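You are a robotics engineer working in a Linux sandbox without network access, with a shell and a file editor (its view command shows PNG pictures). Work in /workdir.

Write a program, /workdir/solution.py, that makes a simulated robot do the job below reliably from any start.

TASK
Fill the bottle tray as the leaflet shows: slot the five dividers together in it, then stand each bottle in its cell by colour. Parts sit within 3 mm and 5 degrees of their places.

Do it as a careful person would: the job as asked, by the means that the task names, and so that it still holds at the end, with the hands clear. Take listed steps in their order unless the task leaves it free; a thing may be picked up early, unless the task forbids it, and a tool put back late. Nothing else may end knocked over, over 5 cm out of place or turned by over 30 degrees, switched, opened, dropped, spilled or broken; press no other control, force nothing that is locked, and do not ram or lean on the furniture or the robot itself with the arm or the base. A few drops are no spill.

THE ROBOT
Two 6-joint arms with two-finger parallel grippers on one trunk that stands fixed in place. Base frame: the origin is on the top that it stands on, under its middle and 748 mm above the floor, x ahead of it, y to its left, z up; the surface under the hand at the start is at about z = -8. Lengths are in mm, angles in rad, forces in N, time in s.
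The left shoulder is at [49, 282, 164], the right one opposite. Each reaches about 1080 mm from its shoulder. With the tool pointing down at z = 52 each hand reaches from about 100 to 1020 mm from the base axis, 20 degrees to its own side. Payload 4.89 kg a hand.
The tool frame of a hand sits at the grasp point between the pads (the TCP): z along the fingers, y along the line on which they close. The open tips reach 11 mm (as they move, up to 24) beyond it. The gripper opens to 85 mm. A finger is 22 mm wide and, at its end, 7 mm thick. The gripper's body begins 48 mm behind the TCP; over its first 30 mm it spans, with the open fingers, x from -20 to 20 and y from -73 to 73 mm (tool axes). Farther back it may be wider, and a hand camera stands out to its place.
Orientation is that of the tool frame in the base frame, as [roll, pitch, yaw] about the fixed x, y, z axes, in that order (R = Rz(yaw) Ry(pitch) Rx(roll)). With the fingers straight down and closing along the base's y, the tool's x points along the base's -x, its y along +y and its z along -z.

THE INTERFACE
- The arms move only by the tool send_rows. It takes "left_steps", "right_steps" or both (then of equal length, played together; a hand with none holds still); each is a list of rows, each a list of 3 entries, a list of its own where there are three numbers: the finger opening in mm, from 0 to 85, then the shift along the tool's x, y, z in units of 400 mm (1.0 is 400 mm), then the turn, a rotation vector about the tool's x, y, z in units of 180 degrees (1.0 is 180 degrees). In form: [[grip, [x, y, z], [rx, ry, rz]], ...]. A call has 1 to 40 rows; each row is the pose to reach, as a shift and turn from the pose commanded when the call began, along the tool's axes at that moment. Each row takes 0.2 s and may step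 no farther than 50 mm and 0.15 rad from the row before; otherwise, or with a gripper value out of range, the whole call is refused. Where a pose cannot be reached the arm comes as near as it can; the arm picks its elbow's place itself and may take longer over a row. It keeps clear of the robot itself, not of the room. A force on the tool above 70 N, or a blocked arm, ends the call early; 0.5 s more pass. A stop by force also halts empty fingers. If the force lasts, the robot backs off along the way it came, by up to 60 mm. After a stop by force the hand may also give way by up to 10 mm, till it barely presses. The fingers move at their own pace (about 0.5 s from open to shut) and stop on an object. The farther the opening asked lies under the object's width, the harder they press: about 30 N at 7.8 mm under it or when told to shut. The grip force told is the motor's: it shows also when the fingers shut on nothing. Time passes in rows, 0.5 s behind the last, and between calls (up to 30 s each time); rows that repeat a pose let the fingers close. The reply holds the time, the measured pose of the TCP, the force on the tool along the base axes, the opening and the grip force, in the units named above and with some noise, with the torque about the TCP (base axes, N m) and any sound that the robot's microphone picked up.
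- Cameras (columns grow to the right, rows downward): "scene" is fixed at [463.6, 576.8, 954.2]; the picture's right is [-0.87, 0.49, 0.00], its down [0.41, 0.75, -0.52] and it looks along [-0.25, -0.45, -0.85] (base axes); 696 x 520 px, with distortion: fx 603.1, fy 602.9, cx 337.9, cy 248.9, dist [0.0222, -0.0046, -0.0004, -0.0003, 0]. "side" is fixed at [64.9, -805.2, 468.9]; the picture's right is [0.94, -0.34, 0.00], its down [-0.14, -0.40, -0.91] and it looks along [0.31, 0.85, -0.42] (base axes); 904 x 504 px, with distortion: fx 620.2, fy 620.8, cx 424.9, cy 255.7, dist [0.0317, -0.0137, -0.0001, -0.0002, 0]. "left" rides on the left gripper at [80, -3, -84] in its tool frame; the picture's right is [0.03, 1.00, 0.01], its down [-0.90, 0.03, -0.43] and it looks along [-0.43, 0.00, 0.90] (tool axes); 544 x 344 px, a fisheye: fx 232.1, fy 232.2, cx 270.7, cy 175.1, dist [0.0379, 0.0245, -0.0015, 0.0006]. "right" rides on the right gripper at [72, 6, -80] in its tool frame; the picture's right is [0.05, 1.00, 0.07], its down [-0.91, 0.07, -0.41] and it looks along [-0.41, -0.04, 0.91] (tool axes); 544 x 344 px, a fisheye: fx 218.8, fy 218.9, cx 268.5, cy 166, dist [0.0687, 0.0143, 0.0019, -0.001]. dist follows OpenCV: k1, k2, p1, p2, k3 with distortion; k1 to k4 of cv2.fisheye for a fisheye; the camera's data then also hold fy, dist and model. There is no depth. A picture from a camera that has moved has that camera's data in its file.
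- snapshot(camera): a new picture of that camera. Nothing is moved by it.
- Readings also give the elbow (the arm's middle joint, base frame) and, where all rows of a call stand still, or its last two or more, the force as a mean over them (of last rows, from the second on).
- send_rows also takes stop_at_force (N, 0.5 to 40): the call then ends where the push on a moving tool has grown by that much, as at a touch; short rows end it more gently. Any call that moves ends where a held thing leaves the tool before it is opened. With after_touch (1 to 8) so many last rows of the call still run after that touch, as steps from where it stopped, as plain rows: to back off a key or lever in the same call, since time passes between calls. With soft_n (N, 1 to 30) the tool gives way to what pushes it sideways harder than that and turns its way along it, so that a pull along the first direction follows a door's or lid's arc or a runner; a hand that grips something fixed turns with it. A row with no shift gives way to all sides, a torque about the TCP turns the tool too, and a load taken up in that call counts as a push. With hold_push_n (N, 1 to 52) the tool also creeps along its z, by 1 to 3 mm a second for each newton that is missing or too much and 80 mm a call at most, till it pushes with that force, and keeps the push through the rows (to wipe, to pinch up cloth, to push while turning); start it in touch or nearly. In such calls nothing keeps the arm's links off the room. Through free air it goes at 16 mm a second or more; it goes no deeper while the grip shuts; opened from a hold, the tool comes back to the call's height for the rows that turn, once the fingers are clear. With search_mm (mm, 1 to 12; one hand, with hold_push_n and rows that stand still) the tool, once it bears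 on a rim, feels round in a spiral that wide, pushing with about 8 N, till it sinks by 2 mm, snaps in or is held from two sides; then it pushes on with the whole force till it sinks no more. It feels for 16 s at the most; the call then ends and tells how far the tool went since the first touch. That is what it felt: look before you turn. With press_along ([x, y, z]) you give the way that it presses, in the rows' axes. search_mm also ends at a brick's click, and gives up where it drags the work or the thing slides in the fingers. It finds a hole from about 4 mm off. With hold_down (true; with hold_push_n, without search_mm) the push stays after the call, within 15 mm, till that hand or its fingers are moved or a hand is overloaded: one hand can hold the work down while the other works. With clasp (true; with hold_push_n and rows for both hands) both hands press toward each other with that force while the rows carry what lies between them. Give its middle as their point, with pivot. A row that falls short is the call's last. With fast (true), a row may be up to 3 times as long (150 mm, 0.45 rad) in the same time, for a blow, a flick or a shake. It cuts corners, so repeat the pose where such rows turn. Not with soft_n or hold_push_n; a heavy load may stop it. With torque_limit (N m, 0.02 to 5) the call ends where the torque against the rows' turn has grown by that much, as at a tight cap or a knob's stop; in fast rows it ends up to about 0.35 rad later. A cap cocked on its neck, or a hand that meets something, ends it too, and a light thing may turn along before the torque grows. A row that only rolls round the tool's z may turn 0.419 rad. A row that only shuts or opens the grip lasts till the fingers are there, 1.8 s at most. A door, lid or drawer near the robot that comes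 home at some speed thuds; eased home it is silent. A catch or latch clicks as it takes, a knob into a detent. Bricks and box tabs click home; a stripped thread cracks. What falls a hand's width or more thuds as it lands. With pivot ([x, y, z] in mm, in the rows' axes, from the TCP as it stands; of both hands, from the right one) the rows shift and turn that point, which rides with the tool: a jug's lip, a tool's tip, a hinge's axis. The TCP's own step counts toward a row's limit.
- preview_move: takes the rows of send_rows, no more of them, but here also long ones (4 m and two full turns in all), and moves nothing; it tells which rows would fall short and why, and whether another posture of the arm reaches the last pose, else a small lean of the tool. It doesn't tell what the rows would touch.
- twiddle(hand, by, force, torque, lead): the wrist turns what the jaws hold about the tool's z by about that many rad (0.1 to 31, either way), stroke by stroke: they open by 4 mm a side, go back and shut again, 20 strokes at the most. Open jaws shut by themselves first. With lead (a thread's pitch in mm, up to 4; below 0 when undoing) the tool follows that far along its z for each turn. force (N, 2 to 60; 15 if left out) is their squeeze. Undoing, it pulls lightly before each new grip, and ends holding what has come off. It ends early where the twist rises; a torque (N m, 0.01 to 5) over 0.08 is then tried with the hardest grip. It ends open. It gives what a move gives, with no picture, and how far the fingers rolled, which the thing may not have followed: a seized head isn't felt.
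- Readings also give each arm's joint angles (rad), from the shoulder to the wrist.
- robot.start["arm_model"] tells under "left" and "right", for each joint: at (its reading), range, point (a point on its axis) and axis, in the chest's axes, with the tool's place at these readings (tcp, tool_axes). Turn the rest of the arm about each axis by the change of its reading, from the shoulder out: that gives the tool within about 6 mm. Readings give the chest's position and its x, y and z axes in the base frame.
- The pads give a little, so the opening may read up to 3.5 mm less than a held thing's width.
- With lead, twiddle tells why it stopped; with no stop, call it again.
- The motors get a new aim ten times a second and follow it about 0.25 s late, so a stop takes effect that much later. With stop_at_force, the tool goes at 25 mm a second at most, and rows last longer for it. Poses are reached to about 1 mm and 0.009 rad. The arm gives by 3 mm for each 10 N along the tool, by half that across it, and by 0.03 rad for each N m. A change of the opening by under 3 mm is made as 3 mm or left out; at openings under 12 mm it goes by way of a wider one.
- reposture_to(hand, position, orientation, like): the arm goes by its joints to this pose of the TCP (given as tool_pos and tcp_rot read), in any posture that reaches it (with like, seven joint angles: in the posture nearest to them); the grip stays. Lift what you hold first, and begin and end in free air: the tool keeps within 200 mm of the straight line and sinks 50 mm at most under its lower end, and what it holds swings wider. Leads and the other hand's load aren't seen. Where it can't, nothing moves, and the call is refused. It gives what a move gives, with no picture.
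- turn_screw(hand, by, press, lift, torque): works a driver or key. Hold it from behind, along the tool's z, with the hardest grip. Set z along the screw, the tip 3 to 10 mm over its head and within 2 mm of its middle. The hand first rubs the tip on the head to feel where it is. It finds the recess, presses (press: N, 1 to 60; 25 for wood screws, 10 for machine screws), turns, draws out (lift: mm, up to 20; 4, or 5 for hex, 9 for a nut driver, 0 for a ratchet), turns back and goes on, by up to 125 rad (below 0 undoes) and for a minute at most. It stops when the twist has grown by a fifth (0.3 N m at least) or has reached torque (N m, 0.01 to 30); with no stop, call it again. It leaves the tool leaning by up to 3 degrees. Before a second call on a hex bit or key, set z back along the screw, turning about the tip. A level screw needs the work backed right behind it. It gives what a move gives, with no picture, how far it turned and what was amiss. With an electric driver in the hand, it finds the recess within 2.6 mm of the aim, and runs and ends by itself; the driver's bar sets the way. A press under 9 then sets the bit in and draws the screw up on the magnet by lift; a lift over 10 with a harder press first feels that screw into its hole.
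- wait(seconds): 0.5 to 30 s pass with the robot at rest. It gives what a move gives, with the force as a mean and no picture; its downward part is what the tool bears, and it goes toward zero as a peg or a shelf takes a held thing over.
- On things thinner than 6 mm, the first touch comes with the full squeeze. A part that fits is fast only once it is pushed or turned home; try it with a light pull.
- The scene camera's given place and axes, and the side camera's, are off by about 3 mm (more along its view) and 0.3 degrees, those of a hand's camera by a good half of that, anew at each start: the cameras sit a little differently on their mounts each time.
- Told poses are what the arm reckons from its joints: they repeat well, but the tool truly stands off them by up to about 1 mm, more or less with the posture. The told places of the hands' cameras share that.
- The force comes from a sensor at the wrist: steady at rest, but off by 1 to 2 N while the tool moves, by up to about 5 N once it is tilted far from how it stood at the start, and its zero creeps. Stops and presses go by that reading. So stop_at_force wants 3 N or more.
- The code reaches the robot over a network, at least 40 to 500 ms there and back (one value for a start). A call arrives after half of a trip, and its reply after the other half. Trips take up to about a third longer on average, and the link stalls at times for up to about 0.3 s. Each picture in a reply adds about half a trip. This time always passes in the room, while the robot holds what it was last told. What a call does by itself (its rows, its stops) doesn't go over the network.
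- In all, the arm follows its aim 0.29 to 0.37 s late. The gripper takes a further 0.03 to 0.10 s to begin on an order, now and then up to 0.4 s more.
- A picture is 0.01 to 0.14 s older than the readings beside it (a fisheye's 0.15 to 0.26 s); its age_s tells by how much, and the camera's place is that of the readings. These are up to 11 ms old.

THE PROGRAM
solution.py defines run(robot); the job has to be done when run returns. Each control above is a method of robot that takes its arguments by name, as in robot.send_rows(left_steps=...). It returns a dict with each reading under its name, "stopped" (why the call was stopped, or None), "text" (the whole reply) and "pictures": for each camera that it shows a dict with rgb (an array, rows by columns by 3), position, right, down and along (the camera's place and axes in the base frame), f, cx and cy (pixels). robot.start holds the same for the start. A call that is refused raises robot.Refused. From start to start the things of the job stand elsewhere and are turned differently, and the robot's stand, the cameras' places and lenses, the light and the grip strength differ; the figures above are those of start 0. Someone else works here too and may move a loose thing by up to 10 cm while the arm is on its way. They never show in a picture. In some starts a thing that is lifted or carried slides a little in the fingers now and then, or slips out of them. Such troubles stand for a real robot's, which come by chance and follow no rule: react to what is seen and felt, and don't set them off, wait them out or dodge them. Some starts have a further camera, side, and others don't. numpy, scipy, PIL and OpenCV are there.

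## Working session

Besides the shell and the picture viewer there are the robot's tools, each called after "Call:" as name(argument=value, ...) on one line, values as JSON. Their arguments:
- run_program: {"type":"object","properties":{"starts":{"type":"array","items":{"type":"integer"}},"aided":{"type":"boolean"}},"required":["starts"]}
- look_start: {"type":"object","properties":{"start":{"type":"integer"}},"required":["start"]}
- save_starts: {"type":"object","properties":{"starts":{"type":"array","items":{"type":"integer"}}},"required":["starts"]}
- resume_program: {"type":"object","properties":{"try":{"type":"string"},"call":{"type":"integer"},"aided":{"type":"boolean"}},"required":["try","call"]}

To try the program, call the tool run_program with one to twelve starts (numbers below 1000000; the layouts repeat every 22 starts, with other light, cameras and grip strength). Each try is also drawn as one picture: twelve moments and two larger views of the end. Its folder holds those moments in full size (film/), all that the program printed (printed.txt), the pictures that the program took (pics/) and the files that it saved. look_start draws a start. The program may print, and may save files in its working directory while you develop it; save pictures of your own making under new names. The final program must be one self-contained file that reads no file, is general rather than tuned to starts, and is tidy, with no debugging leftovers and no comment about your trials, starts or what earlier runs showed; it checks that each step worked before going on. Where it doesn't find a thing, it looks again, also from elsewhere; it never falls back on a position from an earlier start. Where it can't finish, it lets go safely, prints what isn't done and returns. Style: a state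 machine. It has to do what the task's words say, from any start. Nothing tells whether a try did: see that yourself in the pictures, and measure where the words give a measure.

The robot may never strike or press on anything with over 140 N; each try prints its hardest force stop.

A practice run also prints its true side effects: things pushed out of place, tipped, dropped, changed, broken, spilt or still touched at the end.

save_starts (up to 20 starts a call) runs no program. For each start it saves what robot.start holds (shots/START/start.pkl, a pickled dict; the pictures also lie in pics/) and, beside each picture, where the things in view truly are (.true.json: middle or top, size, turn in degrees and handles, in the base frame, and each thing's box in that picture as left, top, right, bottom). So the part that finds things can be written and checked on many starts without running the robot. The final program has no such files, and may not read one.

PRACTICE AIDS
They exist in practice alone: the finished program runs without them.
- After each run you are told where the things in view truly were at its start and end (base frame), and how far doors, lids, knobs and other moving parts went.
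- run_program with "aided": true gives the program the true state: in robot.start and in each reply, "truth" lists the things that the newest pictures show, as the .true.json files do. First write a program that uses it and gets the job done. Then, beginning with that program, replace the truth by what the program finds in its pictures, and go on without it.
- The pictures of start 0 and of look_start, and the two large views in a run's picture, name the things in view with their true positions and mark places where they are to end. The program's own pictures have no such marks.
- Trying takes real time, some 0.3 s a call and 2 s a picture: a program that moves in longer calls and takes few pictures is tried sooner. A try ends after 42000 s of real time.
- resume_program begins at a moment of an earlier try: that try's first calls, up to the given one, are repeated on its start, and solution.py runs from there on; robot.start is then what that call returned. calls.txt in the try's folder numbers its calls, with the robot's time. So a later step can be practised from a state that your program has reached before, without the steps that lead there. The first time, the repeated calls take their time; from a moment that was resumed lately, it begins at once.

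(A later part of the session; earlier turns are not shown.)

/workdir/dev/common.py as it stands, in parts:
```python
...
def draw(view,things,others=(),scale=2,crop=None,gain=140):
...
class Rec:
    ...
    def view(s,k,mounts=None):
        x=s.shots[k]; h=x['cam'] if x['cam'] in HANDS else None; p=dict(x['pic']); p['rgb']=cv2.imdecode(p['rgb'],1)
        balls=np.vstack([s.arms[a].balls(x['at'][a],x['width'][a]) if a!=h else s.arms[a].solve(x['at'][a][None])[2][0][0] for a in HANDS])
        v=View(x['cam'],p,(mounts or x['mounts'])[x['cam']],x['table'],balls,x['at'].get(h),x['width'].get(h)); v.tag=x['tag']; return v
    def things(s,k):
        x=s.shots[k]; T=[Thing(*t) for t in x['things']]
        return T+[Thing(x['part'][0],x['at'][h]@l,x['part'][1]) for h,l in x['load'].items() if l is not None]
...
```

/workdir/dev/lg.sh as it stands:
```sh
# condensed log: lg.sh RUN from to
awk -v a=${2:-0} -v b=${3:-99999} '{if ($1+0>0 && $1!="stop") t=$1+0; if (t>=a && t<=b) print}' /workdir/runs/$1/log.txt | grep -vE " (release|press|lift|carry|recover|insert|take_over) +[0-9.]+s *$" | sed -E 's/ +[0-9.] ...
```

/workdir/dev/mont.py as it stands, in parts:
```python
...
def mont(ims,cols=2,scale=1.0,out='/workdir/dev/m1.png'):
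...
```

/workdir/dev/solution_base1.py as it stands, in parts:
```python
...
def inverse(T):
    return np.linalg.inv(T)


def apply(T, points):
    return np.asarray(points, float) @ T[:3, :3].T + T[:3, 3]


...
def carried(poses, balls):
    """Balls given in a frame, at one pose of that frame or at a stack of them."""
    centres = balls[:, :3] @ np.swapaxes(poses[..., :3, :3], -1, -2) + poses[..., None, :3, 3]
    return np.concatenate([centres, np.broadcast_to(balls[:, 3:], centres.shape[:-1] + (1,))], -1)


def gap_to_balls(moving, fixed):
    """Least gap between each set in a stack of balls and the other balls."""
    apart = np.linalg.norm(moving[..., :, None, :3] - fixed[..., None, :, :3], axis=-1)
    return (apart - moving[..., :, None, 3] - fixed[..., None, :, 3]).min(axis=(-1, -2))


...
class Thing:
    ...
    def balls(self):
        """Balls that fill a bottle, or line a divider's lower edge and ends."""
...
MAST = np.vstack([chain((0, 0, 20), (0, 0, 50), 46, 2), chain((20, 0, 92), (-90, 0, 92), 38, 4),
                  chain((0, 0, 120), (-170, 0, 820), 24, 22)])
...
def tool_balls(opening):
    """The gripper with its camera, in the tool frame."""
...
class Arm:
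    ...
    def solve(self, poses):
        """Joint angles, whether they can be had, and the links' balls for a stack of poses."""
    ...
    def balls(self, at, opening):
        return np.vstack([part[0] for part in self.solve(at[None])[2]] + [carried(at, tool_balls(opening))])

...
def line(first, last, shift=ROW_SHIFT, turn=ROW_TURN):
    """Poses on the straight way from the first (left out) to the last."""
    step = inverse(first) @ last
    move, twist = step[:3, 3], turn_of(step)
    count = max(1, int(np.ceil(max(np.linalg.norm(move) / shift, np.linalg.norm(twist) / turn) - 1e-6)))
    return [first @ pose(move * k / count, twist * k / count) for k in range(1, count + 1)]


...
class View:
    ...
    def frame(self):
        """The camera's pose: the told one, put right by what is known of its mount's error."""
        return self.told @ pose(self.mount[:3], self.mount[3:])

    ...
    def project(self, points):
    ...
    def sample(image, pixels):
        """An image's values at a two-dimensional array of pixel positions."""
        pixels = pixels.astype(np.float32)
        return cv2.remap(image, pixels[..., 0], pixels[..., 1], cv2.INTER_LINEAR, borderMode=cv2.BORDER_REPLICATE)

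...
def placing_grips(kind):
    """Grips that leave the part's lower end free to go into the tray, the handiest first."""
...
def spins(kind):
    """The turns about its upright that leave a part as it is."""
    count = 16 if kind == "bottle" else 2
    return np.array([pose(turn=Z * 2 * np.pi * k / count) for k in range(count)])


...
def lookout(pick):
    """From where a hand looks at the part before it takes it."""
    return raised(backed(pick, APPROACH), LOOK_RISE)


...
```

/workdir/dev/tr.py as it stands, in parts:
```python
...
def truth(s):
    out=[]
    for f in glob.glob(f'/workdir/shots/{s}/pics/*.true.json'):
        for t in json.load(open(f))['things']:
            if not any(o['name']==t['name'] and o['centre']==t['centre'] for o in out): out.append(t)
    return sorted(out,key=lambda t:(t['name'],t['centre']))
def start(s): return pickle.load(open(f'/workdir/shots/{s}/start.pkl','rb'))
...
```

View /workdir/runs/014_start100/film.png

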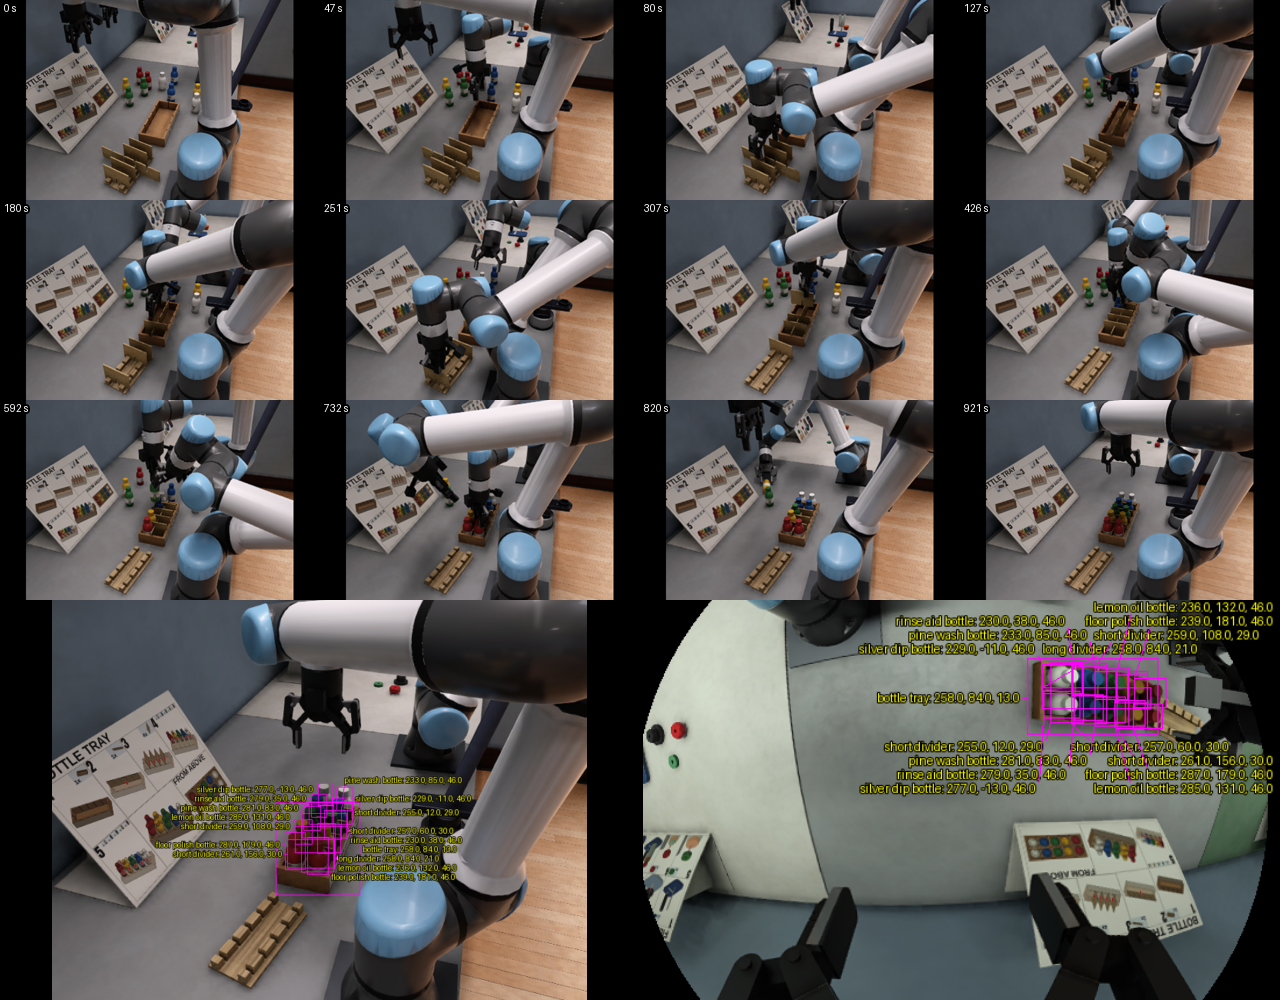

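```bash
cd /workdir/dev && cat tr.py && python -c "
import tr
for t in tr.truth(9): print(t['name'],t['centre'],t['yaw'])
s=tr.start(9); print({k:v for k,v in s.items() if k not in('pictures','arm_model','text')})
for c,p in s['pictures'].items(): print(c,p['position'],p['along'])
" && python dry.py 9; ls ../shots/9/pics ../runs/007_start9
```

```text
import json,glob,pickle,numpy as np
def truth(s):
    out=[]
    for f in glob.glob(f'/workdir/shots/{s}/pics/*.true.json'):
        for t in json.load(open(f))['things']:
            if not any(o['name']==t['name'] and o['centre']==t['centre'] for o in out): out.append(t)
    return sorted(out,key=lambda t:(t['name'],t['centre']))
def start(s): return pickle.load(open(f'/workdir/shots/{s}/start.pkl','rb'))
if __name__=='__main__':
  for s in range(19):
    d=start(s)
    print('==',s,d['left_tool_pos'],d['right_tool_pos'],d['left_tcp_rot'],d['right_tcp_rot'],d['chest position'])
    for c,p in d['pictures'].items(): print('   ',c,p['position'],p['along'],p['f'],p['rgb'].shape,p['model'])
    T=truth(s)
    for t in T:
        if 'bottle tray'==t['name'] or 'bottle' not in t['name']: print('   ',t['name'],t['centre'],t['size'],t['yaw'],t['foot_top_z'])
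    print('   ',[(t['name'][:2],int(t['centre'][0]),int(t['centre'][1])) for t in T if t['name'].endswith('bottle')], set(tuple(t['size']) for t in T if t['name'].endswith('bottle')))
bottle tray [298.0, 1070.0, 18.0] 45.0
floor polish bottle [123.0, 945.0, 47.0] -175.0
floor polish bottle [185.0, 850.0, 47.0] -162.0
lemon oil bottle [271.0, 762.0, 47.0] 6.0
lemon oil bottle [304.0, 930.0, 47.0] 5.0
long divider [320.0, 1359.0, 30.0] 1.0
pine wash bottle [68.0, 846.0, 47.0] -4.0
pine wash bottle [380.0, 839.0, 47.0] -82.0
rinse aid bottle [160.0, 676.0, 47.0] 162.0
rinse aid bottle [217.0, 923.0, 47.0] 45.0
short divider [318.0, 1431.0, 38.0] -179.0
short divider [319.0, 1395.0, 38.0] 2.0
short divider [320.0, 1323.0, 38.0] -179.0
short divider [321.0, 1287.0, 38.0] -179.0
silver dip bottle [252.0, 684.0, 47.0] -178.0
silver dip bottle [433.0, 888.0, 47.0] 12.0
{'stopped': None, 'time_s': 0.0, 'left_tool_pos': [207.7, 914.1, 339.2], 'left_tcp_rot': [-3.141, 0.0, -3.141], 'left_wrist_force': [0.0, 0.0, 0.0], 'left_ft_torque': [0.0, 0.0, 0.0], 'left_grip_width': 85.2, 'left_grip_force': 0.1, 'left_joint angles': [-1.543, 0.014, 0.0, 1.576, 1.592, 1.571, -1.543], 'left_elbow': [67.1, 426.1, 588.9], 'right_tool_pos': [473.7, 29.5, 309.6], 'right_tcp_rot': [-3.141, 0.0, 3.142], 'right_wrist_force': [0.0, 0.0, 0.0], 'right_ft_torque': [0.0, 0.0, 0.0], 'right_grip_width': 85.2, 'right_grip_force': 0.1, 'right_joint angles': [0.606, 0.248, 0.0, 1.384, 1.634, 1.571, 0.606], 'right_elbow': [141.9, -355.2, 575.9], 'chest position': [-0.1, 0.0, 164.0], 'chest axes': [[1.0, -0.0003, 0.0], [0.0003, 1.0, 0.0], [0.0, 0.0, 1.0]]}
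scene [-342.9 2009.   932.4] [ 0.3878 -0.7115 -0.586 ]
right [397.2  31.4 390.9] [ 0.4988 -0.0172 -0.8665]
left [132.5 910.6 423.1] [ 0.3526 -0.0696 -0.9332]
side [-653.3 1504.7  583.3] [ 0.7875 -0.4719 -0.3965]
Not in place: long divider, short divider, short divider, short divider, short divider, red bottle, yellow bottle, green bottle, blue bottle, white bottle, red bottle, yellow bottle, green bottle, blue bottle, white bottle
9  t=22 cpu 2 worst 1.9
../runs/007_start9:
calls.txt
film
film.png
pics
printed.txt
shots.pkl
solution.py

../shots/9/pics:
000_left.json
000_left.png
000_left.true.json
000_right.json
000_right.png
000_right.true.json
000_scene.json
000_scene.png
000_scene.true.json
000_side.json
000_side.png
000_side.true.json
```

Call:
look_start(start=31)

```text
time_s: 0.0
left_tool_pos: [207.9, 918.9, 266.5]
left_tcp_rot: [3.14, 0.0, 3.141]
left_wrist_force: [0.0, 0.0, 0.0]
left_ft_torque: [0.0, 0.0, 0.0]
left_grip_width: 85.3
left_grip_force: 0.1
left_joint angles: [-1.545, 0.044, 0.0, 1.733, 1.778, 1.571, -1.545]
left_elbow: [68.0, 439.0, 589.1]
right_tool_pos: [473.2, 37.7, 272.8]
right_tcp_rot: [3.141, 0.0, 3.142]
right_wrist_force: [0.0, 0.0, 0.0]
right_ft_torque: [0.0, 0.0, 0.0]
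right_grip_width: 85.3
right_grip_force: 0.0
right_joint angles: [0.618, 0.272, 0.0, 1.449, 1.721, 1.571, 0.618]
right_elbow: [148.9, -348.2, 572.8]
chest position: [-0.0, -0.0, 164.0]
chest axes: [[1.0, -0.0003, 0.0], [0.0003, 1.0, 0.0], [0.0, 0.0, 1.0]]
pictures: runs/015_start31/pics/000_scene.png, runs/015_start31/pics/000_right.png, runs/015_start31/pics/000_left.png, runs/015_start31/pics/000_side.png
```

```bash
cd /workdir/dev && cat mont.py && python -c "
from mont import mont
import cv2,numpy as np
ims=[cv2.imread(f'/workdir/runs/015_start31/pics/000_{c}.png') for c in ('scene','side','left')]
print([i.shape for i in ims])
H=max(i.shape[0] for i in ims); 
cv2.imwrite('m1.png',np.hstack([np.pad(i,((0,H-i.shape[0]),(0,0),(0,0))) for i in ims[:2]]))
"
```

```text
import cv2,numpy as np,sys
def mont(ims,cols=2,scale=1.0,out='/workdir/dev/m1.png'):
    ims=[cv2.imread(i) if isinstance(i,str) else i for i in ims]
    ims=[cv2.resize(i,None,fx=scale,fy=scale,interpolation=cv2.INTER_CUBIC if scale>1 else cv2.INTER_AREA) for i in ims]
    ims=[i if i.ndim==3 else cv2.cvtColor(i,cv2.COLOR_GRAY2BGR) for i in ims]
    H=max(i.shape[0] for i in ims);W=max(i.shape[1] for i in ims)
    rows=(len(ims)+cols-1)//cols
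    M=np.zeros((H*rows,W*cols,3),np.uint8)
    for k,i in enumerate(ims): M[k//cols*H:k//cols*H+i.shape[0],k%cols*W:k%cols*W+i.shape[1]]=i
    cv2.imwrite(out,M)
if __name__=='__main__':
    mont(sys.argv[3:],int(sys.argv[1]),float(sys.argv[2]))
[(520, 696, 3), (504, 904, 3), (344, 544, 3)]
```

View /workdir/dev/m1.png

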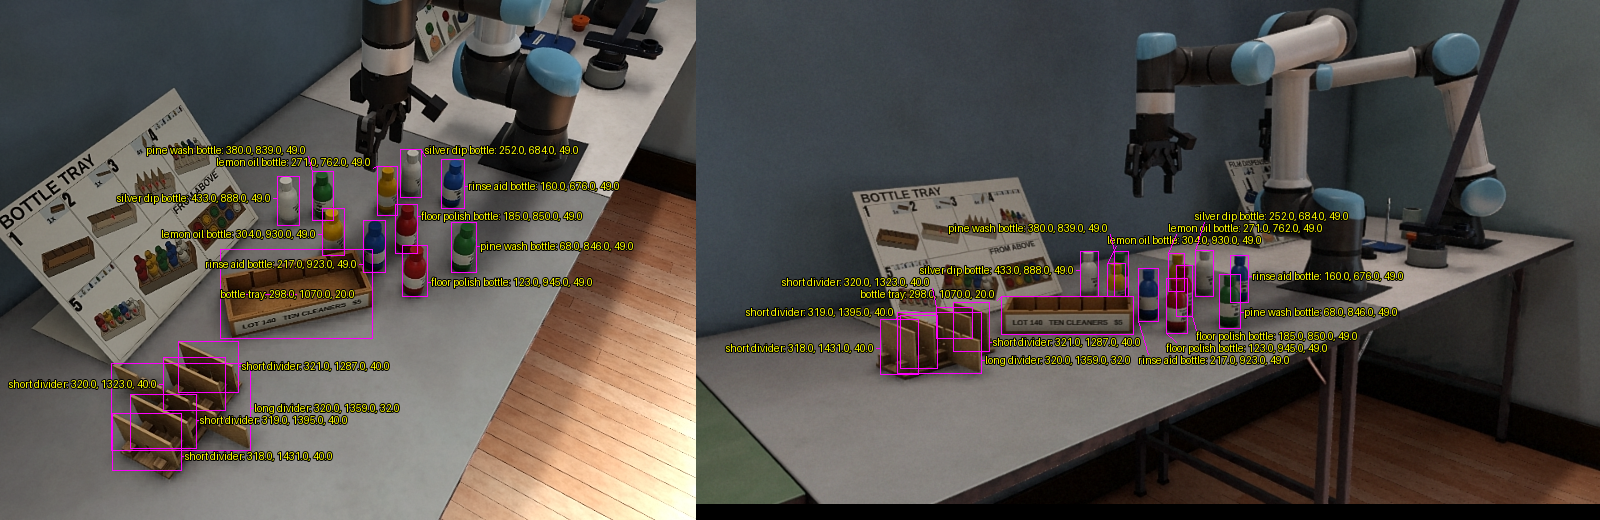

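```bash
cd /workdir/dev && cat t_rack.py | head -30; cat > t_slot.py <<'E'
from common import *
R=Rec('013_start25')
ims=[]
for k,x in enumerate(R.shots):
    if x['tag']=='approach' and x['part'][0]=='short':
        T=R.things(k); rack=[t for t in T if t.kind=='rack']
        if not rack: continue
        v=R.view(k); print(k,apply(inverse(rack[0].at),v.frame[:3,3]))
        xs,ys=np.meshgrid(np.arange(-60,60,0.25),np.arange(-100,100,0.25))
        P=apply(rack[0].at,np.stack([xs,ys,0*xs+26],-1))
        im=np.clip(v.sample(v.rgb,v.project(P))[...,::-1]*170,0,255).astype(np.uint8)
        for y in range(0,800,40): cv2.line(im,(0,y),(12,y),(255,0,0))
        ims.append(im)
mont(ims[-4:],4)
E
python t_slot.py
```

```text
from common import *
ims=[]
for s in (2,6,7,10):
    V,T,m=load(s)
    tray=[t for t in T if t.kind=='tray'][0]; Fit(tray,[v for v in V if v.tag in('tray','survey')],[],(2,2,3,0,0,0.01),mounts=m); table=tray.at[2,3]
    sh=[t for t in T if t.kind=='short']; c=np.mean([t.at[:3,3] for t in sh],0); c[2]=table; F=pose(c,Z*yaw_of(sh[0].at))
    for v in [v for v in V if v.tag=='rack']+[v for v in V if not v.hand]:
        im=draw(v,[],scale=4); im=im[::-1,::-1].copy() if v.hand else im
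        for z in (0,30):
            P=np.vstack([np.linspace(a,b,20) for a,b in zip([(-35,-90,z),(35,-90,z),(35,90,z),(-35,90,z)],[(35,-90,z),(35,90,z),(-35,90,z),(-35,-90,z)])])
            q=((v.project(apply(F,P))+.5)*4).astype(np.int32); cv2.polylines(im,[q],True,(0,255,0) if z else (0,0,255),1)
        c0=q.mean(0).astype(int); x0=max(0,c0[0]-500);y0=max(0,c0[1]-300); ims.append(im[y0:y0+600,x0:x0+1000])
mont(ims[:6],2,0.9)
21 [-90.51  72.87 215.46]
27 [ 97.61  40.85 221.3 ]
33 [-96.66 -39.03 222.28]
39 [-93.4  -76.89 222.59]
```

View /workdir/dev/m1.png

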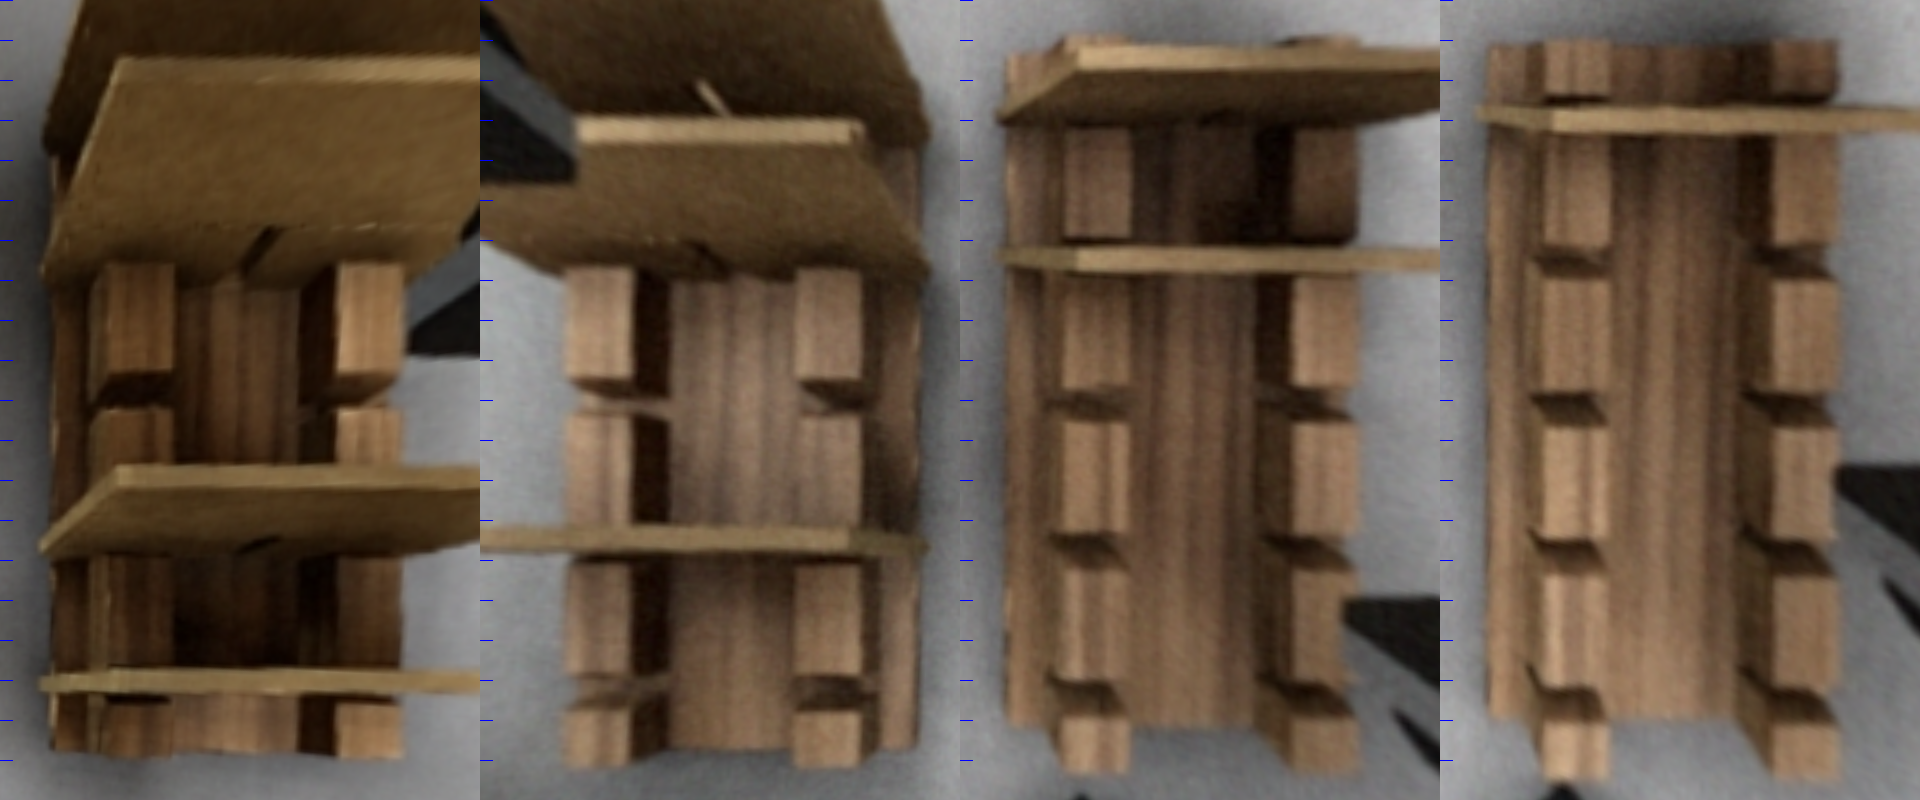

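```bash
cd /workdir/dev && cat show.py ed.py; cat > t_drag.py <<'E'
from common import *
ims=[]
for run in ('013_start33','013_start47'):
    R=Rec(run)
    L=[l for l in open(f'/workdir/runs/{run}/log.txt') if ' drag ' in l]
    ks=[int(l.split()[1]) for l in L]; print(run,ks)
    for k in (ks[0],ks[len(ks)//2],ks[-1]):
        v=R.view(k-3); ims.append(draw(v,[],scale=1))
mont(ims,3,1.15)
E
python t_drag.py; sh lg.sh 013_start33 | grep -A40 -m1 " search" | cut -c1-150
```

```text
from common import *
R=Rec(sys.argv[1]); sc=float(sys.argv[2]); kinds=sys.argv[3].split(',')
ims=[]
for k in map(int,sys.argv[4:]):
    T=R.things(k); im=draw(R.view(k),[t for t in T if t.kind in kinds],T,sc); cv2.putText(im,'%d %s'%(k,R.shots[k]['tag']),(5,20),0,0.6,(255,255,255),1); ims.append(im)
mont(ims,max(1,int(1900/ims[0].shape[1])),1)
class Ed:
    def __init__(s,p): s.p='/workdir/dev/'+p; s.s=open(s.p).read()
    def r(s,a,b):
        assert s.s.count(a)==1,(s.p,s.s.count(a),a); s.s=s.s.replace(a,b); return s
    def cut(s,a,b,new):
        i=s.s.index(a); j=s.s.index(b,i+1) if b else len(s.s); s.s=s.s[:i]+new+s.s[j:]; return s
    def w(s): open(s.p,'w').write(s.s)
013_start33 [78, 89, 100, 111, 122, 133, 144, 155, 166, 177, 188, 199, 210, 221, 232, 243, 254, 265, 288]
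013_start47 [103, 114, 125, 136, 147, 158, 169, 180, 191, 202]
 206 29 search miss [] []
 206 35 examine miss [] []
 206 35 choose short at [199.8 270.2 37.3] by left w4 p[20. 58.] dir[ 0. -0. -1.] cost 9.7 
 217 35 approach err[ 0.3 0.8 -2.7] tilt 0.0/1 0.88/0.72/80 d[ 0.8 0.1 0. 0. 0. -0. ]
 226 36 grasp 
 stop left [254.2 131.9 191.2] F [-0.3 0.7 -0.5] w 0.0 INJECTED: the held thing left the tool [] short 32.0
 248 36 search miss [('short', None)] [] leads [([212.5, 186.3, 48.5])]
 272 42 examine miss [] [('short', ([212.2, 185.9, 47.6]), 'err[ 0.2 -0.1 -3.4] tilt 30.1/30')]
 272 47 examine miss [] [('short', ([212.2, 185.9, 47.6]), '')]
 272 47 choose short at [212.2 185.9 47.6] by left w4 p[20. 58.] dir[ 0. -0. -1.] cost 3.5 
 277 47 approach err[-0.1 -0.9 -1.8] tilt 29.4/30 0.96/0.99/57 d[ 0. -0.2 1.8 0.1 0.7 -0. ]
 286 48 grasp 
 296 48 align err[ 0.3 -0.3 -2.4] tilt 0.4/1 0.83/0.71/135 d[-0. 0.1 0.1 0. -0.5 0.1] n6 W 
 stop left [283.8 -2.5 72.1] F [1.3 0.2 0.5] w 4.0 the force [] short 6.6
 stop left [283.7 18.7 95.1] F [ 0.2 -0.1 2.2] w 0.0 the force [] short 12.8
 316 52 check off [0.7 0.5] 0.86/0.99/72 true err[-0.5 -0.4 -2.7] tilt 0.0/0
 316 53 choose short at [254.2 217.2 37.4] by left w4 p[20. 58.] dir[ 0. -0. -1.] cost 5.1 
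 327 53 approach err[ 2.4 -1.9 -2.6] tilt 0.0/4 0.85/0.99/78 d[-2.1 -1. -0. -0. 0. -0.7]
 336 54 grasp 
 stop left [267.1 228. 158.5] F [ 0.3 0.1 -0.2] w 0.0 INJECTED: the held thing left the tool [] short 0.1
 356 54 search miss [] []
 356 60 examine miss [] []
 356 60 choose short at [251.6 213.8 37.3] by left w4 p[20. 58.] dir[ 0. -0. -1.] cost 3.4 
 361 60 approach err[-0.7 -0.1 -2.7] tilt 0.0/1 0.88/0.72/80 d[-0.8 -0.5 0. -0. -0. -0.4]
 370 61 grasp 
 382 61 align err[ 0.3 0. -3.3] tilt 0.4/0 0.85/0.55/137 d[-0.2 -0.4 -0.4 -0.1 -0.3 0.2] n6 W 
 stop left [229.7 32.6 69.8] F [0.8 0.1 1.2] w 4.0 the force [] short 5.9
 stop left [229.8 13.4 94.9] F [0.2 0.2 1.1] w 0.0 the force [] short 12.6
 401 65 check off [-0.3 0.2] 0.97/0.99/72 true err[-1. 1.2 -2.7] tilt 0.0/0
 401 66 choose short at [277.7 187.5 37.4] by left w4 p[20. 58.] dir[ 0. -0. -1.] cost 3.4 
 409 66 approach err[ 0.5 -0.5 -2.6] tilt 0.0/0 0.95/0.99/79 d[-0.2 0.2 0. 0. -0. -0.3]
 418 67 grasp 
 stop left [234.6 121.4 190.8] F [0.8 0.8 0.1] w 0.0 INJECTED: the held thing left the tool [] short 31.6
 443 67 search miss [('short', None)] [] leads [([260.6, 113.3, 0.7])]
 468 73 examine miss [] [('short', ([260.7, 113.4, 0.7]), 'err[-0.3 -0.6 -2.3] tilt 100.5/97')]
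 468 78 examine miss [] [('short', ([260.7, 113.4, 0.7]), '')]
 468 78 choose 
 stop left [260.7 117.5 30. ] F [0.9 0. 0.8] w 0.0 the force [] short 17.4
 stop left [262.8 117.5 30.1] F [2.9 0.1 4.6] w 0.0 the force [] short 2.6
 492 78 drag 
 505 78 search miss [('short', None)] [] leads [([260.5, 113.4, 0.8])]
```

View /workdir/dev/m1.png

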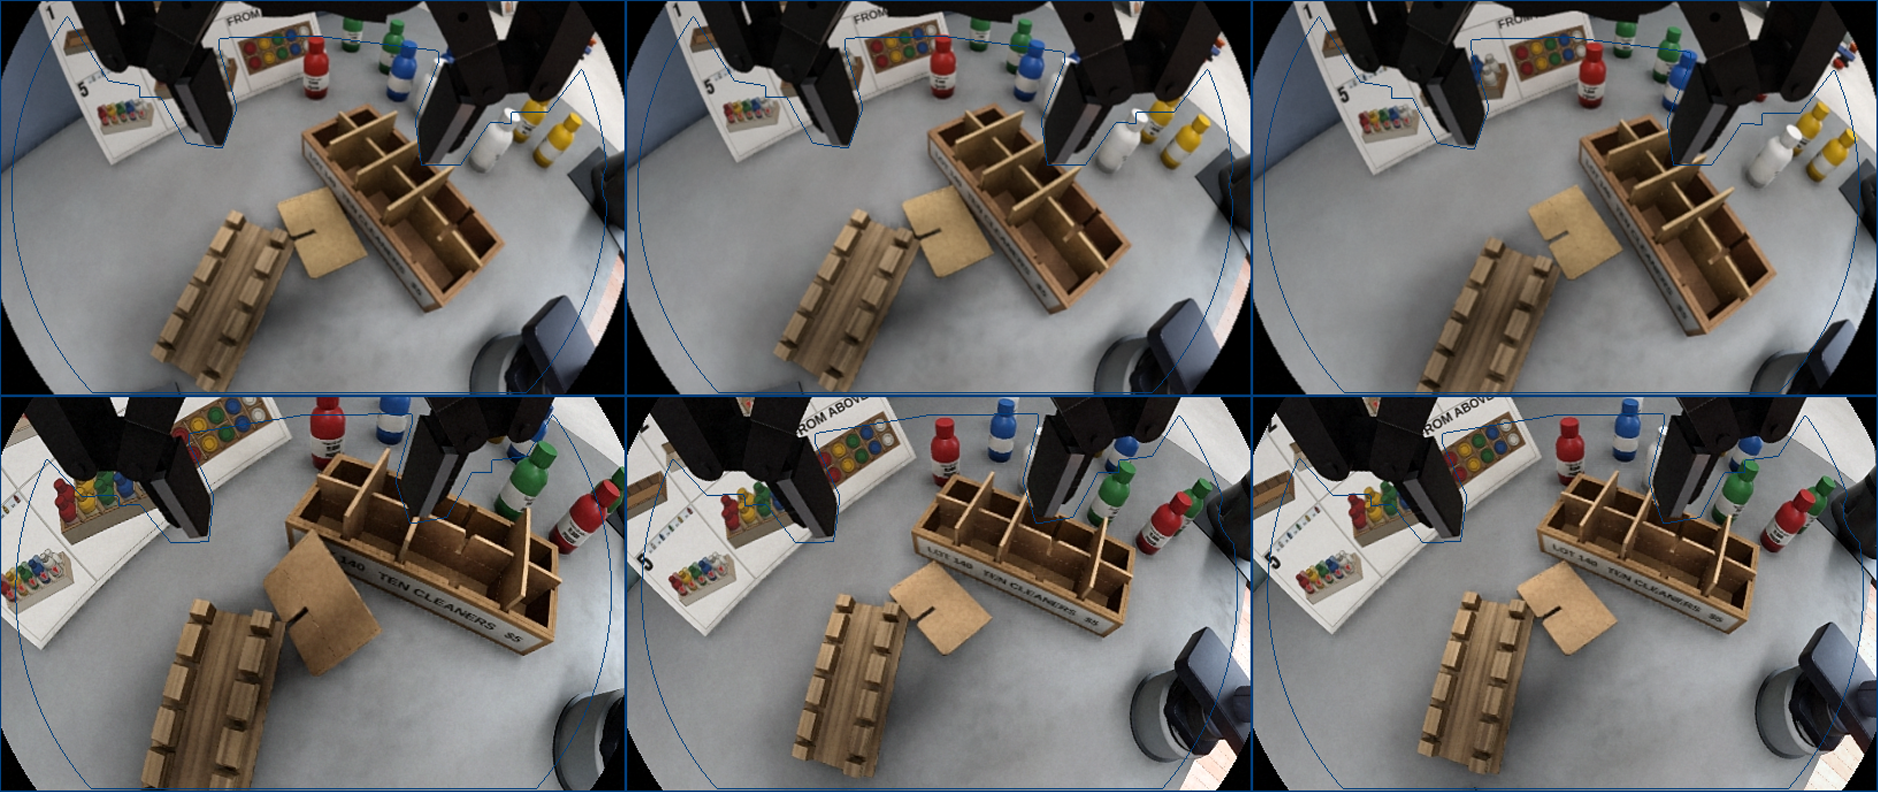

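```bash
cd /workdir/dev && awk '{if ($1+0>0 && $1!="stop") t=$1+0; if (t>=585 && t<=720) print}' ../runs/013_start55/log.txt | cut -c1-230; grep -nE " (61[0-9]|62[0-9])\.[0-9]" ../runs/013_start55/calls.txt | cut -c1-220 | head -20; python - <<'E'
from common import *
R=Rec('013_start55')
for k in (90,96,103):
    print(k,[t for t in R.truth(k) if 'bottle' not in t[0] or 'tray' in t[0]], R.shots[k]['table'])
E
```

```text
  607  85 examine   19.2s table -3.2 tray err[-0.6 -0.8 -2.2] tilt 0.0/0  missing [] leaflet True [('short divider', array([151.6, 121.2,  -0.9]), 'err[-0.4 -0.8 -1.9] tilt 89.1/90')]
  607  90 examine    0.0s table -3.2 tray   missing [] leaflet True [('short divider', array([151.6, 121.2,  -0.9]), '')]
  607  90 choose     2.2s short divider at [151.6 121.2  -0.9] by left w70 p[28. 35.] dir[0. 1. 0.] cost 59.1 RELAY 
  615  90 approach   4.7s err[ 1.3 -0.5 -2.9] tilt 89.8/90 1.00/1.00/82 d[-1.7  0.9 -0.1 -0.7 -0.  -0.2]
      stop left [125.5 118.4  13.6] F [-0.9 -0.2  0.1] w 85.3 stopped in row 8 (left hand): the force  [] short 9.6
      stop left [126.1 118.5  18.8] F [-0.1  0.1  0.6] w 68.0 stopped in row 1 (left hand): the force  [] short 0.7
  626  91 grasp      6.7s 
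  628  91 lift       1.7s 
  628  91 carry      0.0s 
  638  91 hand_over  9.5s short divider at [340.    0.  246.8] by right w4 p[20. 58.] dir[ 0. -0. -1.] cost 2.4  
  641  93 recover    1.7s 
  644  93 recover    2.0s 
  644  93 recover    0.0s 
  662  93 search    16.4s table -3.2 tray err[ 0.6 -0.8 -2.2] tilt 0.0/0 0.97/0.99/1441 missing [('short', None)] leaflet True [] leads [array([153.4, 140.8,   0.9])]
  689  98 examine   20.6s table -3.2 tray err[ 0.6 -0.8 -2.2] tilt 0.0/0  missing [] leaflet True [('short divider', array([153.4, 140.6,  -1.1]), 'err[ 0.4 -0.4 -2.1] tilt 90.2/90')]
  689 103 examine    0.0s table -3.2 tray   missing [] leaflet True [('short divider', array([153.4, 140.6,  -1.1]), '')]
  689 103 choose     2.1s short divider at [153.4 140.6  -1.1] by left w70 p[28. 35.] dir[0. 1. 0.] cost 55.2 RELAY 
  697 103 approach   4.9s err[ 1.6 -0.4 -3.2] tilt 89.9/90 0.99/0.97/87 d[-1.3  1.1  0.1  0.3 -0.   0.5]
      stop left [126.3 140.1   9.3] F [-0.5 -0.3  1.2] w 85.3 stopped in row 8 (left hand): the force  [] short 5.6
  709 104 grasp      6.9s 
  711 104 lift       2.0s 
  711 104 carry      0.0s 
307:307 614.8 s send_rows
308:308 615.0 s snapshot
309:309 616.3 s send_rows
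310:310 617.3 s send_rows
311:311 618.4 s send_rows
312:312 619.3 s send_rows
313:313 621.6 s send_rows
314:314 622.6 s send_rows
315:315 623.6 s send_rows
316:316 624.6 s send_rows
317:317 625.6 s send_rows
318:318 627.8 s send_rows
90 [('bottle tray', [257.0, 16.0, 22.0], 8.0, 0), ('long divider', [257.0, 16.0, 30.0], 8.0, 0), ('short divider', [185.0, 6.0, 38.0], 98.0, 1), ('short divider', [328.0, 25.0, 38.0], -82.0, 0), ('short divider', [280.0, 19.0, 38.0], 98.0, 0), ('short divider', [152.0, 122.0, 1.0], -174.0, 90)] -3.2098089609304417
96 [('bottle tray', [257.0, 15.0, 22.0], 8.0, 0), ('long divider', [257.0, 15.0, 30.0], 8.0, 0), ('short divider', [186.0, 5.0, 38.0], 98.0, 1), ('short divider', [328.0, 25.0, 38.0], -82.0, 0), ('short divider', [281.0, 18.0, 38.0], 98.0, 0), ('short divider', [153.0, 141.0, 1.0], -179.0, 90)] -3.2098089609304417
103 [('bottle tray', [257.0, 15.0, 22.0], 8.0, 0), ('long divider', [257.0, 15.0, 30.0], 8.0, 0), ('short divider', [186.0, 5.0, 38.0], 98.0, 1), ('short divider', [328.0, 25.0, 38.0], -82.0, 0), ('short divider', [281.0, 18.0, 38.0], 98.0, 0), ('short divider', [153.0, 141.0, 1.0], -179.0, 90)] -3.2098089609304417
```

```bash
cd /workdir/dev && awk '{if ($1+0>0 && $1!="stop") t=$1+0; if (t>=995 && t<=1075) print}' ../runs/013_start55/log.txt | cut -c1-230; cat t_relay.py
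```

```text
  999 141 examine   18.1s table -3.2 tray err[ 0.3 -0.5 -2.2] tilt 0.0/0  missing [] leaflet True [('green bottle', array([ 299.7, -148.4,   16.8]), 'err[ 0.7 -0.4 -2.2] tilt 91.7/90')]
  999 146 examine    0.0s table -3.2 tray   missing [] leaflet True [('green bottle', array([ 299.7, -148.4,   16.8]), '')]
  999 146 choose     0.3s green bottle at [ 299.7 -148.4   16.8] by right w24 p[ 0. 96.] dir[-0.5 -0.  -0.9] cost 12.6  
      stop right [ 246.5 -151.3  234.2] F [0.3 0.  0. ] w 85.3 out of reach [] short 157.3
 1014 146 approach   8.0s 
      stop right [ 246.6 -151.4  236.1] F [0.3 0.3 0. ] w 85.3 out of reach [] short -52.6
 1016 146 recover    1.1s 
 1016 146 recover    0.0s 
 1032 146 search    14.6s table -3.2 tray err[-0.1 -0.7 -2.2] tilt 0.0/0 0.95/0.95/1023 missing [('bottle', 'green')] leaflet True [] leads [array([ 299.8, -148.5,   16.5])]
 1056 151 examine   18.3s table -3.2 tray err[-0.1 -0.7 -2.2] tilt 0.0/0  missing [] leaflet True [('green bottle', array([ 299.8, -148.4,   16.8]), 'err[ 0.8 -0.4 -2.2] tilt 91.6/90')]
 1056 156 examine    0.0s table -3.2 tray   missing [] leaflet True [('green bottle', array([ 299.8, -148.4,   16.8]), '')]
 1056 156 choose     0.4s green bottle at [ 299.8 -148.4   16.8] by right w24 p[ 0. 96.] dir[ 0.7 -0.  -0.7] cost 23.4  
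 1065 156 approach   4.9s err[ 3.7 -0.4 -2.8] tilt 90.7/90 0.76/0.76/72 d[-0.7  0.3 -2.9 -0.2  0.9 -0. ]
 1074 157 grasp      5.4s 
from dry import *
import os
C=pickle.load(open('cases.pkl','rb')); R={}
def setup(i):
    n,a,b_,t=C[i]
    if n not in R: R.clear(); R[n]=Rec(n)
    x=R[n].shots[a]; st=int(n.split('start')[1])%22; j=Dry(41 if st==19 else st); j.survey(); b=j.bench; T=R[n].things(a)
    b.table=x['table']; b.tray=T[0]; b.rack=T[1]; b.leaflet=T[2]; rest=T[3:]
    for p,f in zip(b.places,x['placed']):
        if f: p.part=rest.pop(0)
    b.loose=rest; part=Thing(*pickle.load(open(f'/tmp/fall_{i}.pkl','rb'))); b.adopt(part)
    for h in HANDS: j.hands.follow(h,[x['at'][h]])
    def due():
        P=[p for p in b.places if not p.part and p.wants.name==part.name]
        return [(part,[p for p in P if b.sits_in(part,p)] or P)] if part in b.loose else []
    b.due=due; j.finish=lambda:None
    return j,part
if __name__=='__main__':
  for i in eval(sys.argv[1]):
    if not os.path.exists(f'/tmp/fall_{i}.pkl'): continue
    j,part=setup(i); state=j.choose; out=[]; t0=time.time(); head='%d %s %d'%(i,part.name[:6],np.degrees(part.tilt))
    while state:
        n=state.__name__; state=j.step(state); m=j.move
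        if n=='grasp': out.append('%s w%d p%s l%.1f c%.0f'%(m.hand[0].upper(),m.grip.width,m.grip.point[::2].astype(int),np.arctan2(m.grip.tool[0,2],-m.grip.tool[2,2]) if m.grip.width<50 else np.arcsin(m.grip.tool[0,2]),m.cost))
        if n in('drag','put_down'): out.append(n+str(n=='drag' and bool(j.stuck.drag())))
    print(head,' > '.join(out),'cpu %.0f'%(time.time()-t0),'F%d'%len(j.failures) if j.failures else '',flush=True)
```

```bash
cd /workdir/dev && cat > t_oor.py <<'E'
from common import *
R=Rec('013_start55'); x=R.shots[156]
b=[t for t in R.things(156) if t.kind=='bottle' and t.tilt>1][0]; print(b.at)
g=[g for g in placing_grips('bottle') if abs(g.tool[0,2]+0.52)<0.03][0]
P=b.at@spins('bottle')@g.tool; k=P[:,2,2].argmin()
left=R.arms['left'].balls(R.shots[145]['at']['left'],85); print('left',R.shots[145]['at']['left'][:3,3],'right from',R.shots[145]['at']['right'][:3,3])
for kk in (k-1,k,(k+1)%16):
  at=lookout(P[kk]); print(at[:3,3],at[:3,2],at[:3,0])
  for z in (80,234,280):
    at[2,3]=z; j,ok,(u,m,l)=R.arms['right'].solve(at[None]); tool=carried(at[None],tool_balls(85))
    print('   ',z,j[0],ok,'hand-upper %.0f tool-mid %.0f lower-up %.0f mast %.0f left %.0f'%(gap_to_balls(tool,u)[0],gap_to_balls(tool,m)[0],gap_to_balls(l,u)[0],gap_to_balls(np.concatenate([u,m,l,tool],1),MAST)[0],gap_to_balls(np.concatenate([u,m,l,tool],1),left)[0]))
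print(R.arms['right'].limits)
E
python t_oor.py
```

```text
[[  -0.03    0.12   -0.99  351.37]
 [   0.      0.99    0.12 -154.7 ]
 [   1.     -0.     -0.03   18.23]
 [   0.      0.      0.      1.  ]]
left [363.1 238.3 417.9] right from [ 300.3 -138.4  150.6]
[ 229.25 -153.6    70.75] [ 0.88  0.09 -0.46] [ 0.46 -0.38  0.8 ]
    80 [ 1.18  0.7   2.8   4.25  2.47 -1.99] [False] hand-upper 69 tool-mid 26 lower-up 3 mast 74 left 306
    234 [ 1.18 -0.3   2.71  3.16  2.47 -1.99] [ True] hand-upper 148 tool-mid 33 lower-up 30 mast 119 left 326
    280 [ 1.18 -0.46  2.63  2.92  2.47 -1.99] [ True] hand-upper 171 tool-mid 33 lower-up 63 mast 122 left 324
[ 245.16 -141.82   76.91] [ 0.86 -0.1  -0.5 ] [ 0.5  -0.06  0.87]
    80 [ 1.19  0.42  2.7   3.54  2.56 -2.06] [ True] hand-upper 151 tool-mid 22 lower-up 38 mast 55 left 270
    234 [ 1.19 -0.27  2.56  2.72  2.56 -2.06] [ True] hand-upper 189 tool-mid 22 lower-up 90 mast 70 left 296
    280 [ 1.19 -0.37  2.48  2.52  2.56 -2.06] [ True] hand-upper 209 tool-mid 22 lower-up 123 mast 76 left 301
[ 232.53 -126.57   70.75] [ 0.84 -0.3  -0.46] [0.54 0.26 0.8 ]
    80 [ 1.28  0.28  2.53  2.7   2.66 -1.89] [ True] hand-upper 196 tool-mid 15 lower-up 101 mast -11 left 202
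    234 [ 1.28 -0.18  2.37  2.08  2.66 -1.89] [ True] hand-upper 219 tool-mid 15 lower-up 165 mast 16 left 248
    280 [ 1.28 -0.26  2.29  1.92  2.66 -1.89] [ True] hand-upper 233 tool-mid 15 lower-up 187 mast 24 left 253
[[-2.97  2.97]
 [-1.66  1.95]
 [ 0.03  2.86]
 [-1.15  4.76]
 [-2.97  2.97]
 [-3.05  3.05]]
```

```bash
cd /workdir/dev && grep -E " (99[7-9]|10[01][0-9])\.[0-9]" ../runs/013_start55/calls.txt; cat > /workdir/solution.py <<'E'
import numpy as np
from scipy.spatial.transform import Rotation
def run(robot):
    print(robot.start['text'][:1500])
    R=Rotation.from_euler('xyz',robot.start['right_tcp_rot']).as_matrix()
    for dz in (40,-40):
        print(robot.preview_move(right_steps=[[85,(R.T@[0,0,dz*k/400]).tolist(),[0,0,0]] for k in (1,2)]))
    raise SystemError('probe only')
E
```

```text
527 998.7 s send_rows
528 998.9 s snapshot
529 1011.2 s send_rows
530 1014.3 s send_rows
531 1015.3 s send_rows
532 1016.3 s send_rows
```

Call:
resume_program(try="013_start55", call=530, aided=true)

```text
start 55: the program crashed; ended at 1015 s after 2 calls; force stops 1, the hardest at 70 N; side effects: none; picture: runs/016_start55/film.png
truly, at the start (base frame, mm): bottle tray middle [256.0, 18.0, 22.0], turned 8.0 degrees; long divider middle [225.0, 244.0, 34.0], turned 43.0 degrees; short divider middle [177.0, 297.0, 42.0], turned -137.0 degrees; short divider middle [201.0, 271.0, 42.0], turned -137.0 degrees; short divider middle [250.0, 218.0, 42.0], turned -137.0 degrees; short divider middle [274.0, 191.0, 42.0], turned -137.0 degrees; floor polish bottle middle [399.0, -324.0, 51.0], turned -41.0 degrees; floor polish bottle middle [489.0, 15.0, 51.0], turned 143.0 degrees; lemon oil bottle middle [269.0, -280.0, 51.0],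 turned -53.0 degrees; lemon oil bottle middle [209.0, -286.0, 51.0], turned 16.0 degrees; pine wash bottle middle [604.0, -119.0, 51.0], turned -16.0 degrees; pine wash bottle middle [504.0, -146.0, 51.0], turned -7.0 degrees; rinse aid bottle middle [414.0, -201.0, 51.0], turned 5.0 degrees; rinse aid bottle middle [432.0, -113.0, 51.0], turned 45.0 degrees; silver dip bottle middle [374.0, -128.0, 51.0], turned -4.0 degrees; silver dip bottle middle [255.0, -149.0, 51.0], turned 9.0 degrees
truly, at the end (base frame, mm): bottle tray middle [257.0, 15.0, 22.0], turned 8.0 degrees; long divider middle [257.0, 16.0, 30.0], turned 8.0 degrees; short divider middle [186.0, 6.0, 38.0], turned 98.0 degrees; short divider middle [328.0, 26.0, 38.0], turned -82.0 degrees; short divider middle [280.0, 19.0, 38.0], turned 98.0 degrees; short divider middle [233.0, 12.0, 38.0], turned 98.0 degrees; floor polish bottle middle [356.0, 5.0, 55.0], turned 12.0 degrees; floor polish bottle middle [489.0, 15.0, 51.0], turned 143.0 degrees; lemon oil bottle middle [269.0, -280.0, 51.0], turned -53.0 degrees; lemon oil bottle middle [308.0, -4.0, 55.0], turned 68.0 degrees; pine wash bottle middle [604.0, -119.0, 51.0], turned -16.0 degrees; pine wash bottle middle [299.0, -148.0, 19.0], turned 83.0 degrees; rinse aid bottle middle [212.0, -14.0, 55.0], turned 36.0 degrees; rinse aid bottle middle [432.0, -113.0, 51.0], turned 45.0 degrees; silver dip bottle middle [374.0, -128.0, 51.0], turned -4.0 degrees; silver dip bottle middle [166.0, -23.0, 55.0], turned 40.0 degrees
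}, {'name': 'long divider', 'centre': [257.0, 16.0, 30.0], 'size': [244.0, 4.0, 54.0], 'yaw': 8.0, 'tilt': 0, 'foot_top_z': [3.0, 57.0]}, {'name': 'short divider', 'centre': [186.0, 6.0, 38.0], 'size': [100.0, 4.0, 70.0], 'yaw': 98.0, 'tilt': 0, 'foot_top_z': [3.0, 73.0]}, {'name': 'short divider', 'centre': [328.0, 26.0, 38.0], 'size': [100.0, 4.0, 70.0], 'yaw': -82.0, 'tilt': 0, 'foot_top_z': [3.0, 73.0]}, {'name': 'short divider', 'centre': [280.0, 19.0, 38.0], 'size': [100.0, 4.0, 70.0], 'yaw': 98.0, 'tilt': 1, 'foot_top_z': [3.0, 73.0]}, {'name': 'short divider', 'centre': [233.0, 12.0, 38.0], 'size': [100.0, 4.0, 70.0], 'yaw': 98.0, 'tilt': 0, 'foot_top_z': [3.0, 73.0]}, {'name': 'floor polish bottle', 'centre': [356.0, 5.0, 55.0], 'size': [40.0, 40.0, 104.0], 'yaw': 12.0, 'tilt': 0, 'foot_top_z': [3.0, 107.0]}, {'name': 'floor polish bottle', 'centre': [489.0, 15.0, 51.0], 'size': [40.0, 40.0, 104.0], 'yaw': 143.0, 'tilt': 0, 'foot_top_z': [-1.0, 103.0]}, {'name': 'lemon oil bottle', 'centre': [269.0, -280.0, 51.0], 'size': [40.0, 40.0, 104.0], 'yaw': -53.0, 'tilt': 0, 'foot_top_z': [-1.0, 103.0]}, {'name': 'lemon oil bottle', 'centre': [308.0, -4.0, 55.0], 'size': [40.0, 40.0, 104.0], 'yaw': 68.0, 'tilt': 0, 'foot_top_z': [3.0, 107.0]}, {'name': 'pine wash bottle', 'centre': [604.0, -119.0, 51.0], 'size': [40.0, 40.0, 104.0], 'yaw': -16.0, 'tilt': 0, 'foot_top_z': [-1.0, 103.0]}, {'name': 'pine wash bottle', 'centre': [299.0, -148.0, 19.0], 'size': [40.0, 40.0, 104.0], 'yaw': 83.0, 'tilt': 90, 'foot_top_z': [-3.0, 40.0]}, {'name': 'rinse aid bottle', 'centre': [212.0, -14.0, 55.0], 'size': [40.0, 40.0, 104.0], 'yaw': 36.0, 'tilt': 0, 'foot_top_z': [3.0, 107.0]}, {'name': 'rinse aid bottle', 'centre': [432.0, -113.0, 51.0], 'size': [40.0, 40.0, 104.0], 'yaw': 45.0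, 'tilt': 0, 'foot_top_z': [-1.0, 103.0]}, {'name': 'silver dip bottle', 'centre': [374.0, -128.0, 51.0], 'size': [40.0, 40.0, 104.0], 'yaw': -4.0, 'tilt': 0, 'foot_top_z': [-1.0, 103.0]}, {'name': 'silver dip bottle', 'centre': [166.0, -23.0, 55.0], 'size': [40.0, 40.0, 104.0], 'yaw': 40.0, 'tilt': 0, 'foot_top_z': [3.0, 107.0]}], 'pictures': {}}
Traceback (most recent call last):
  File "solution.py", line 8, in run
    raise SystemError('probe only')
SystemError: probe only
```

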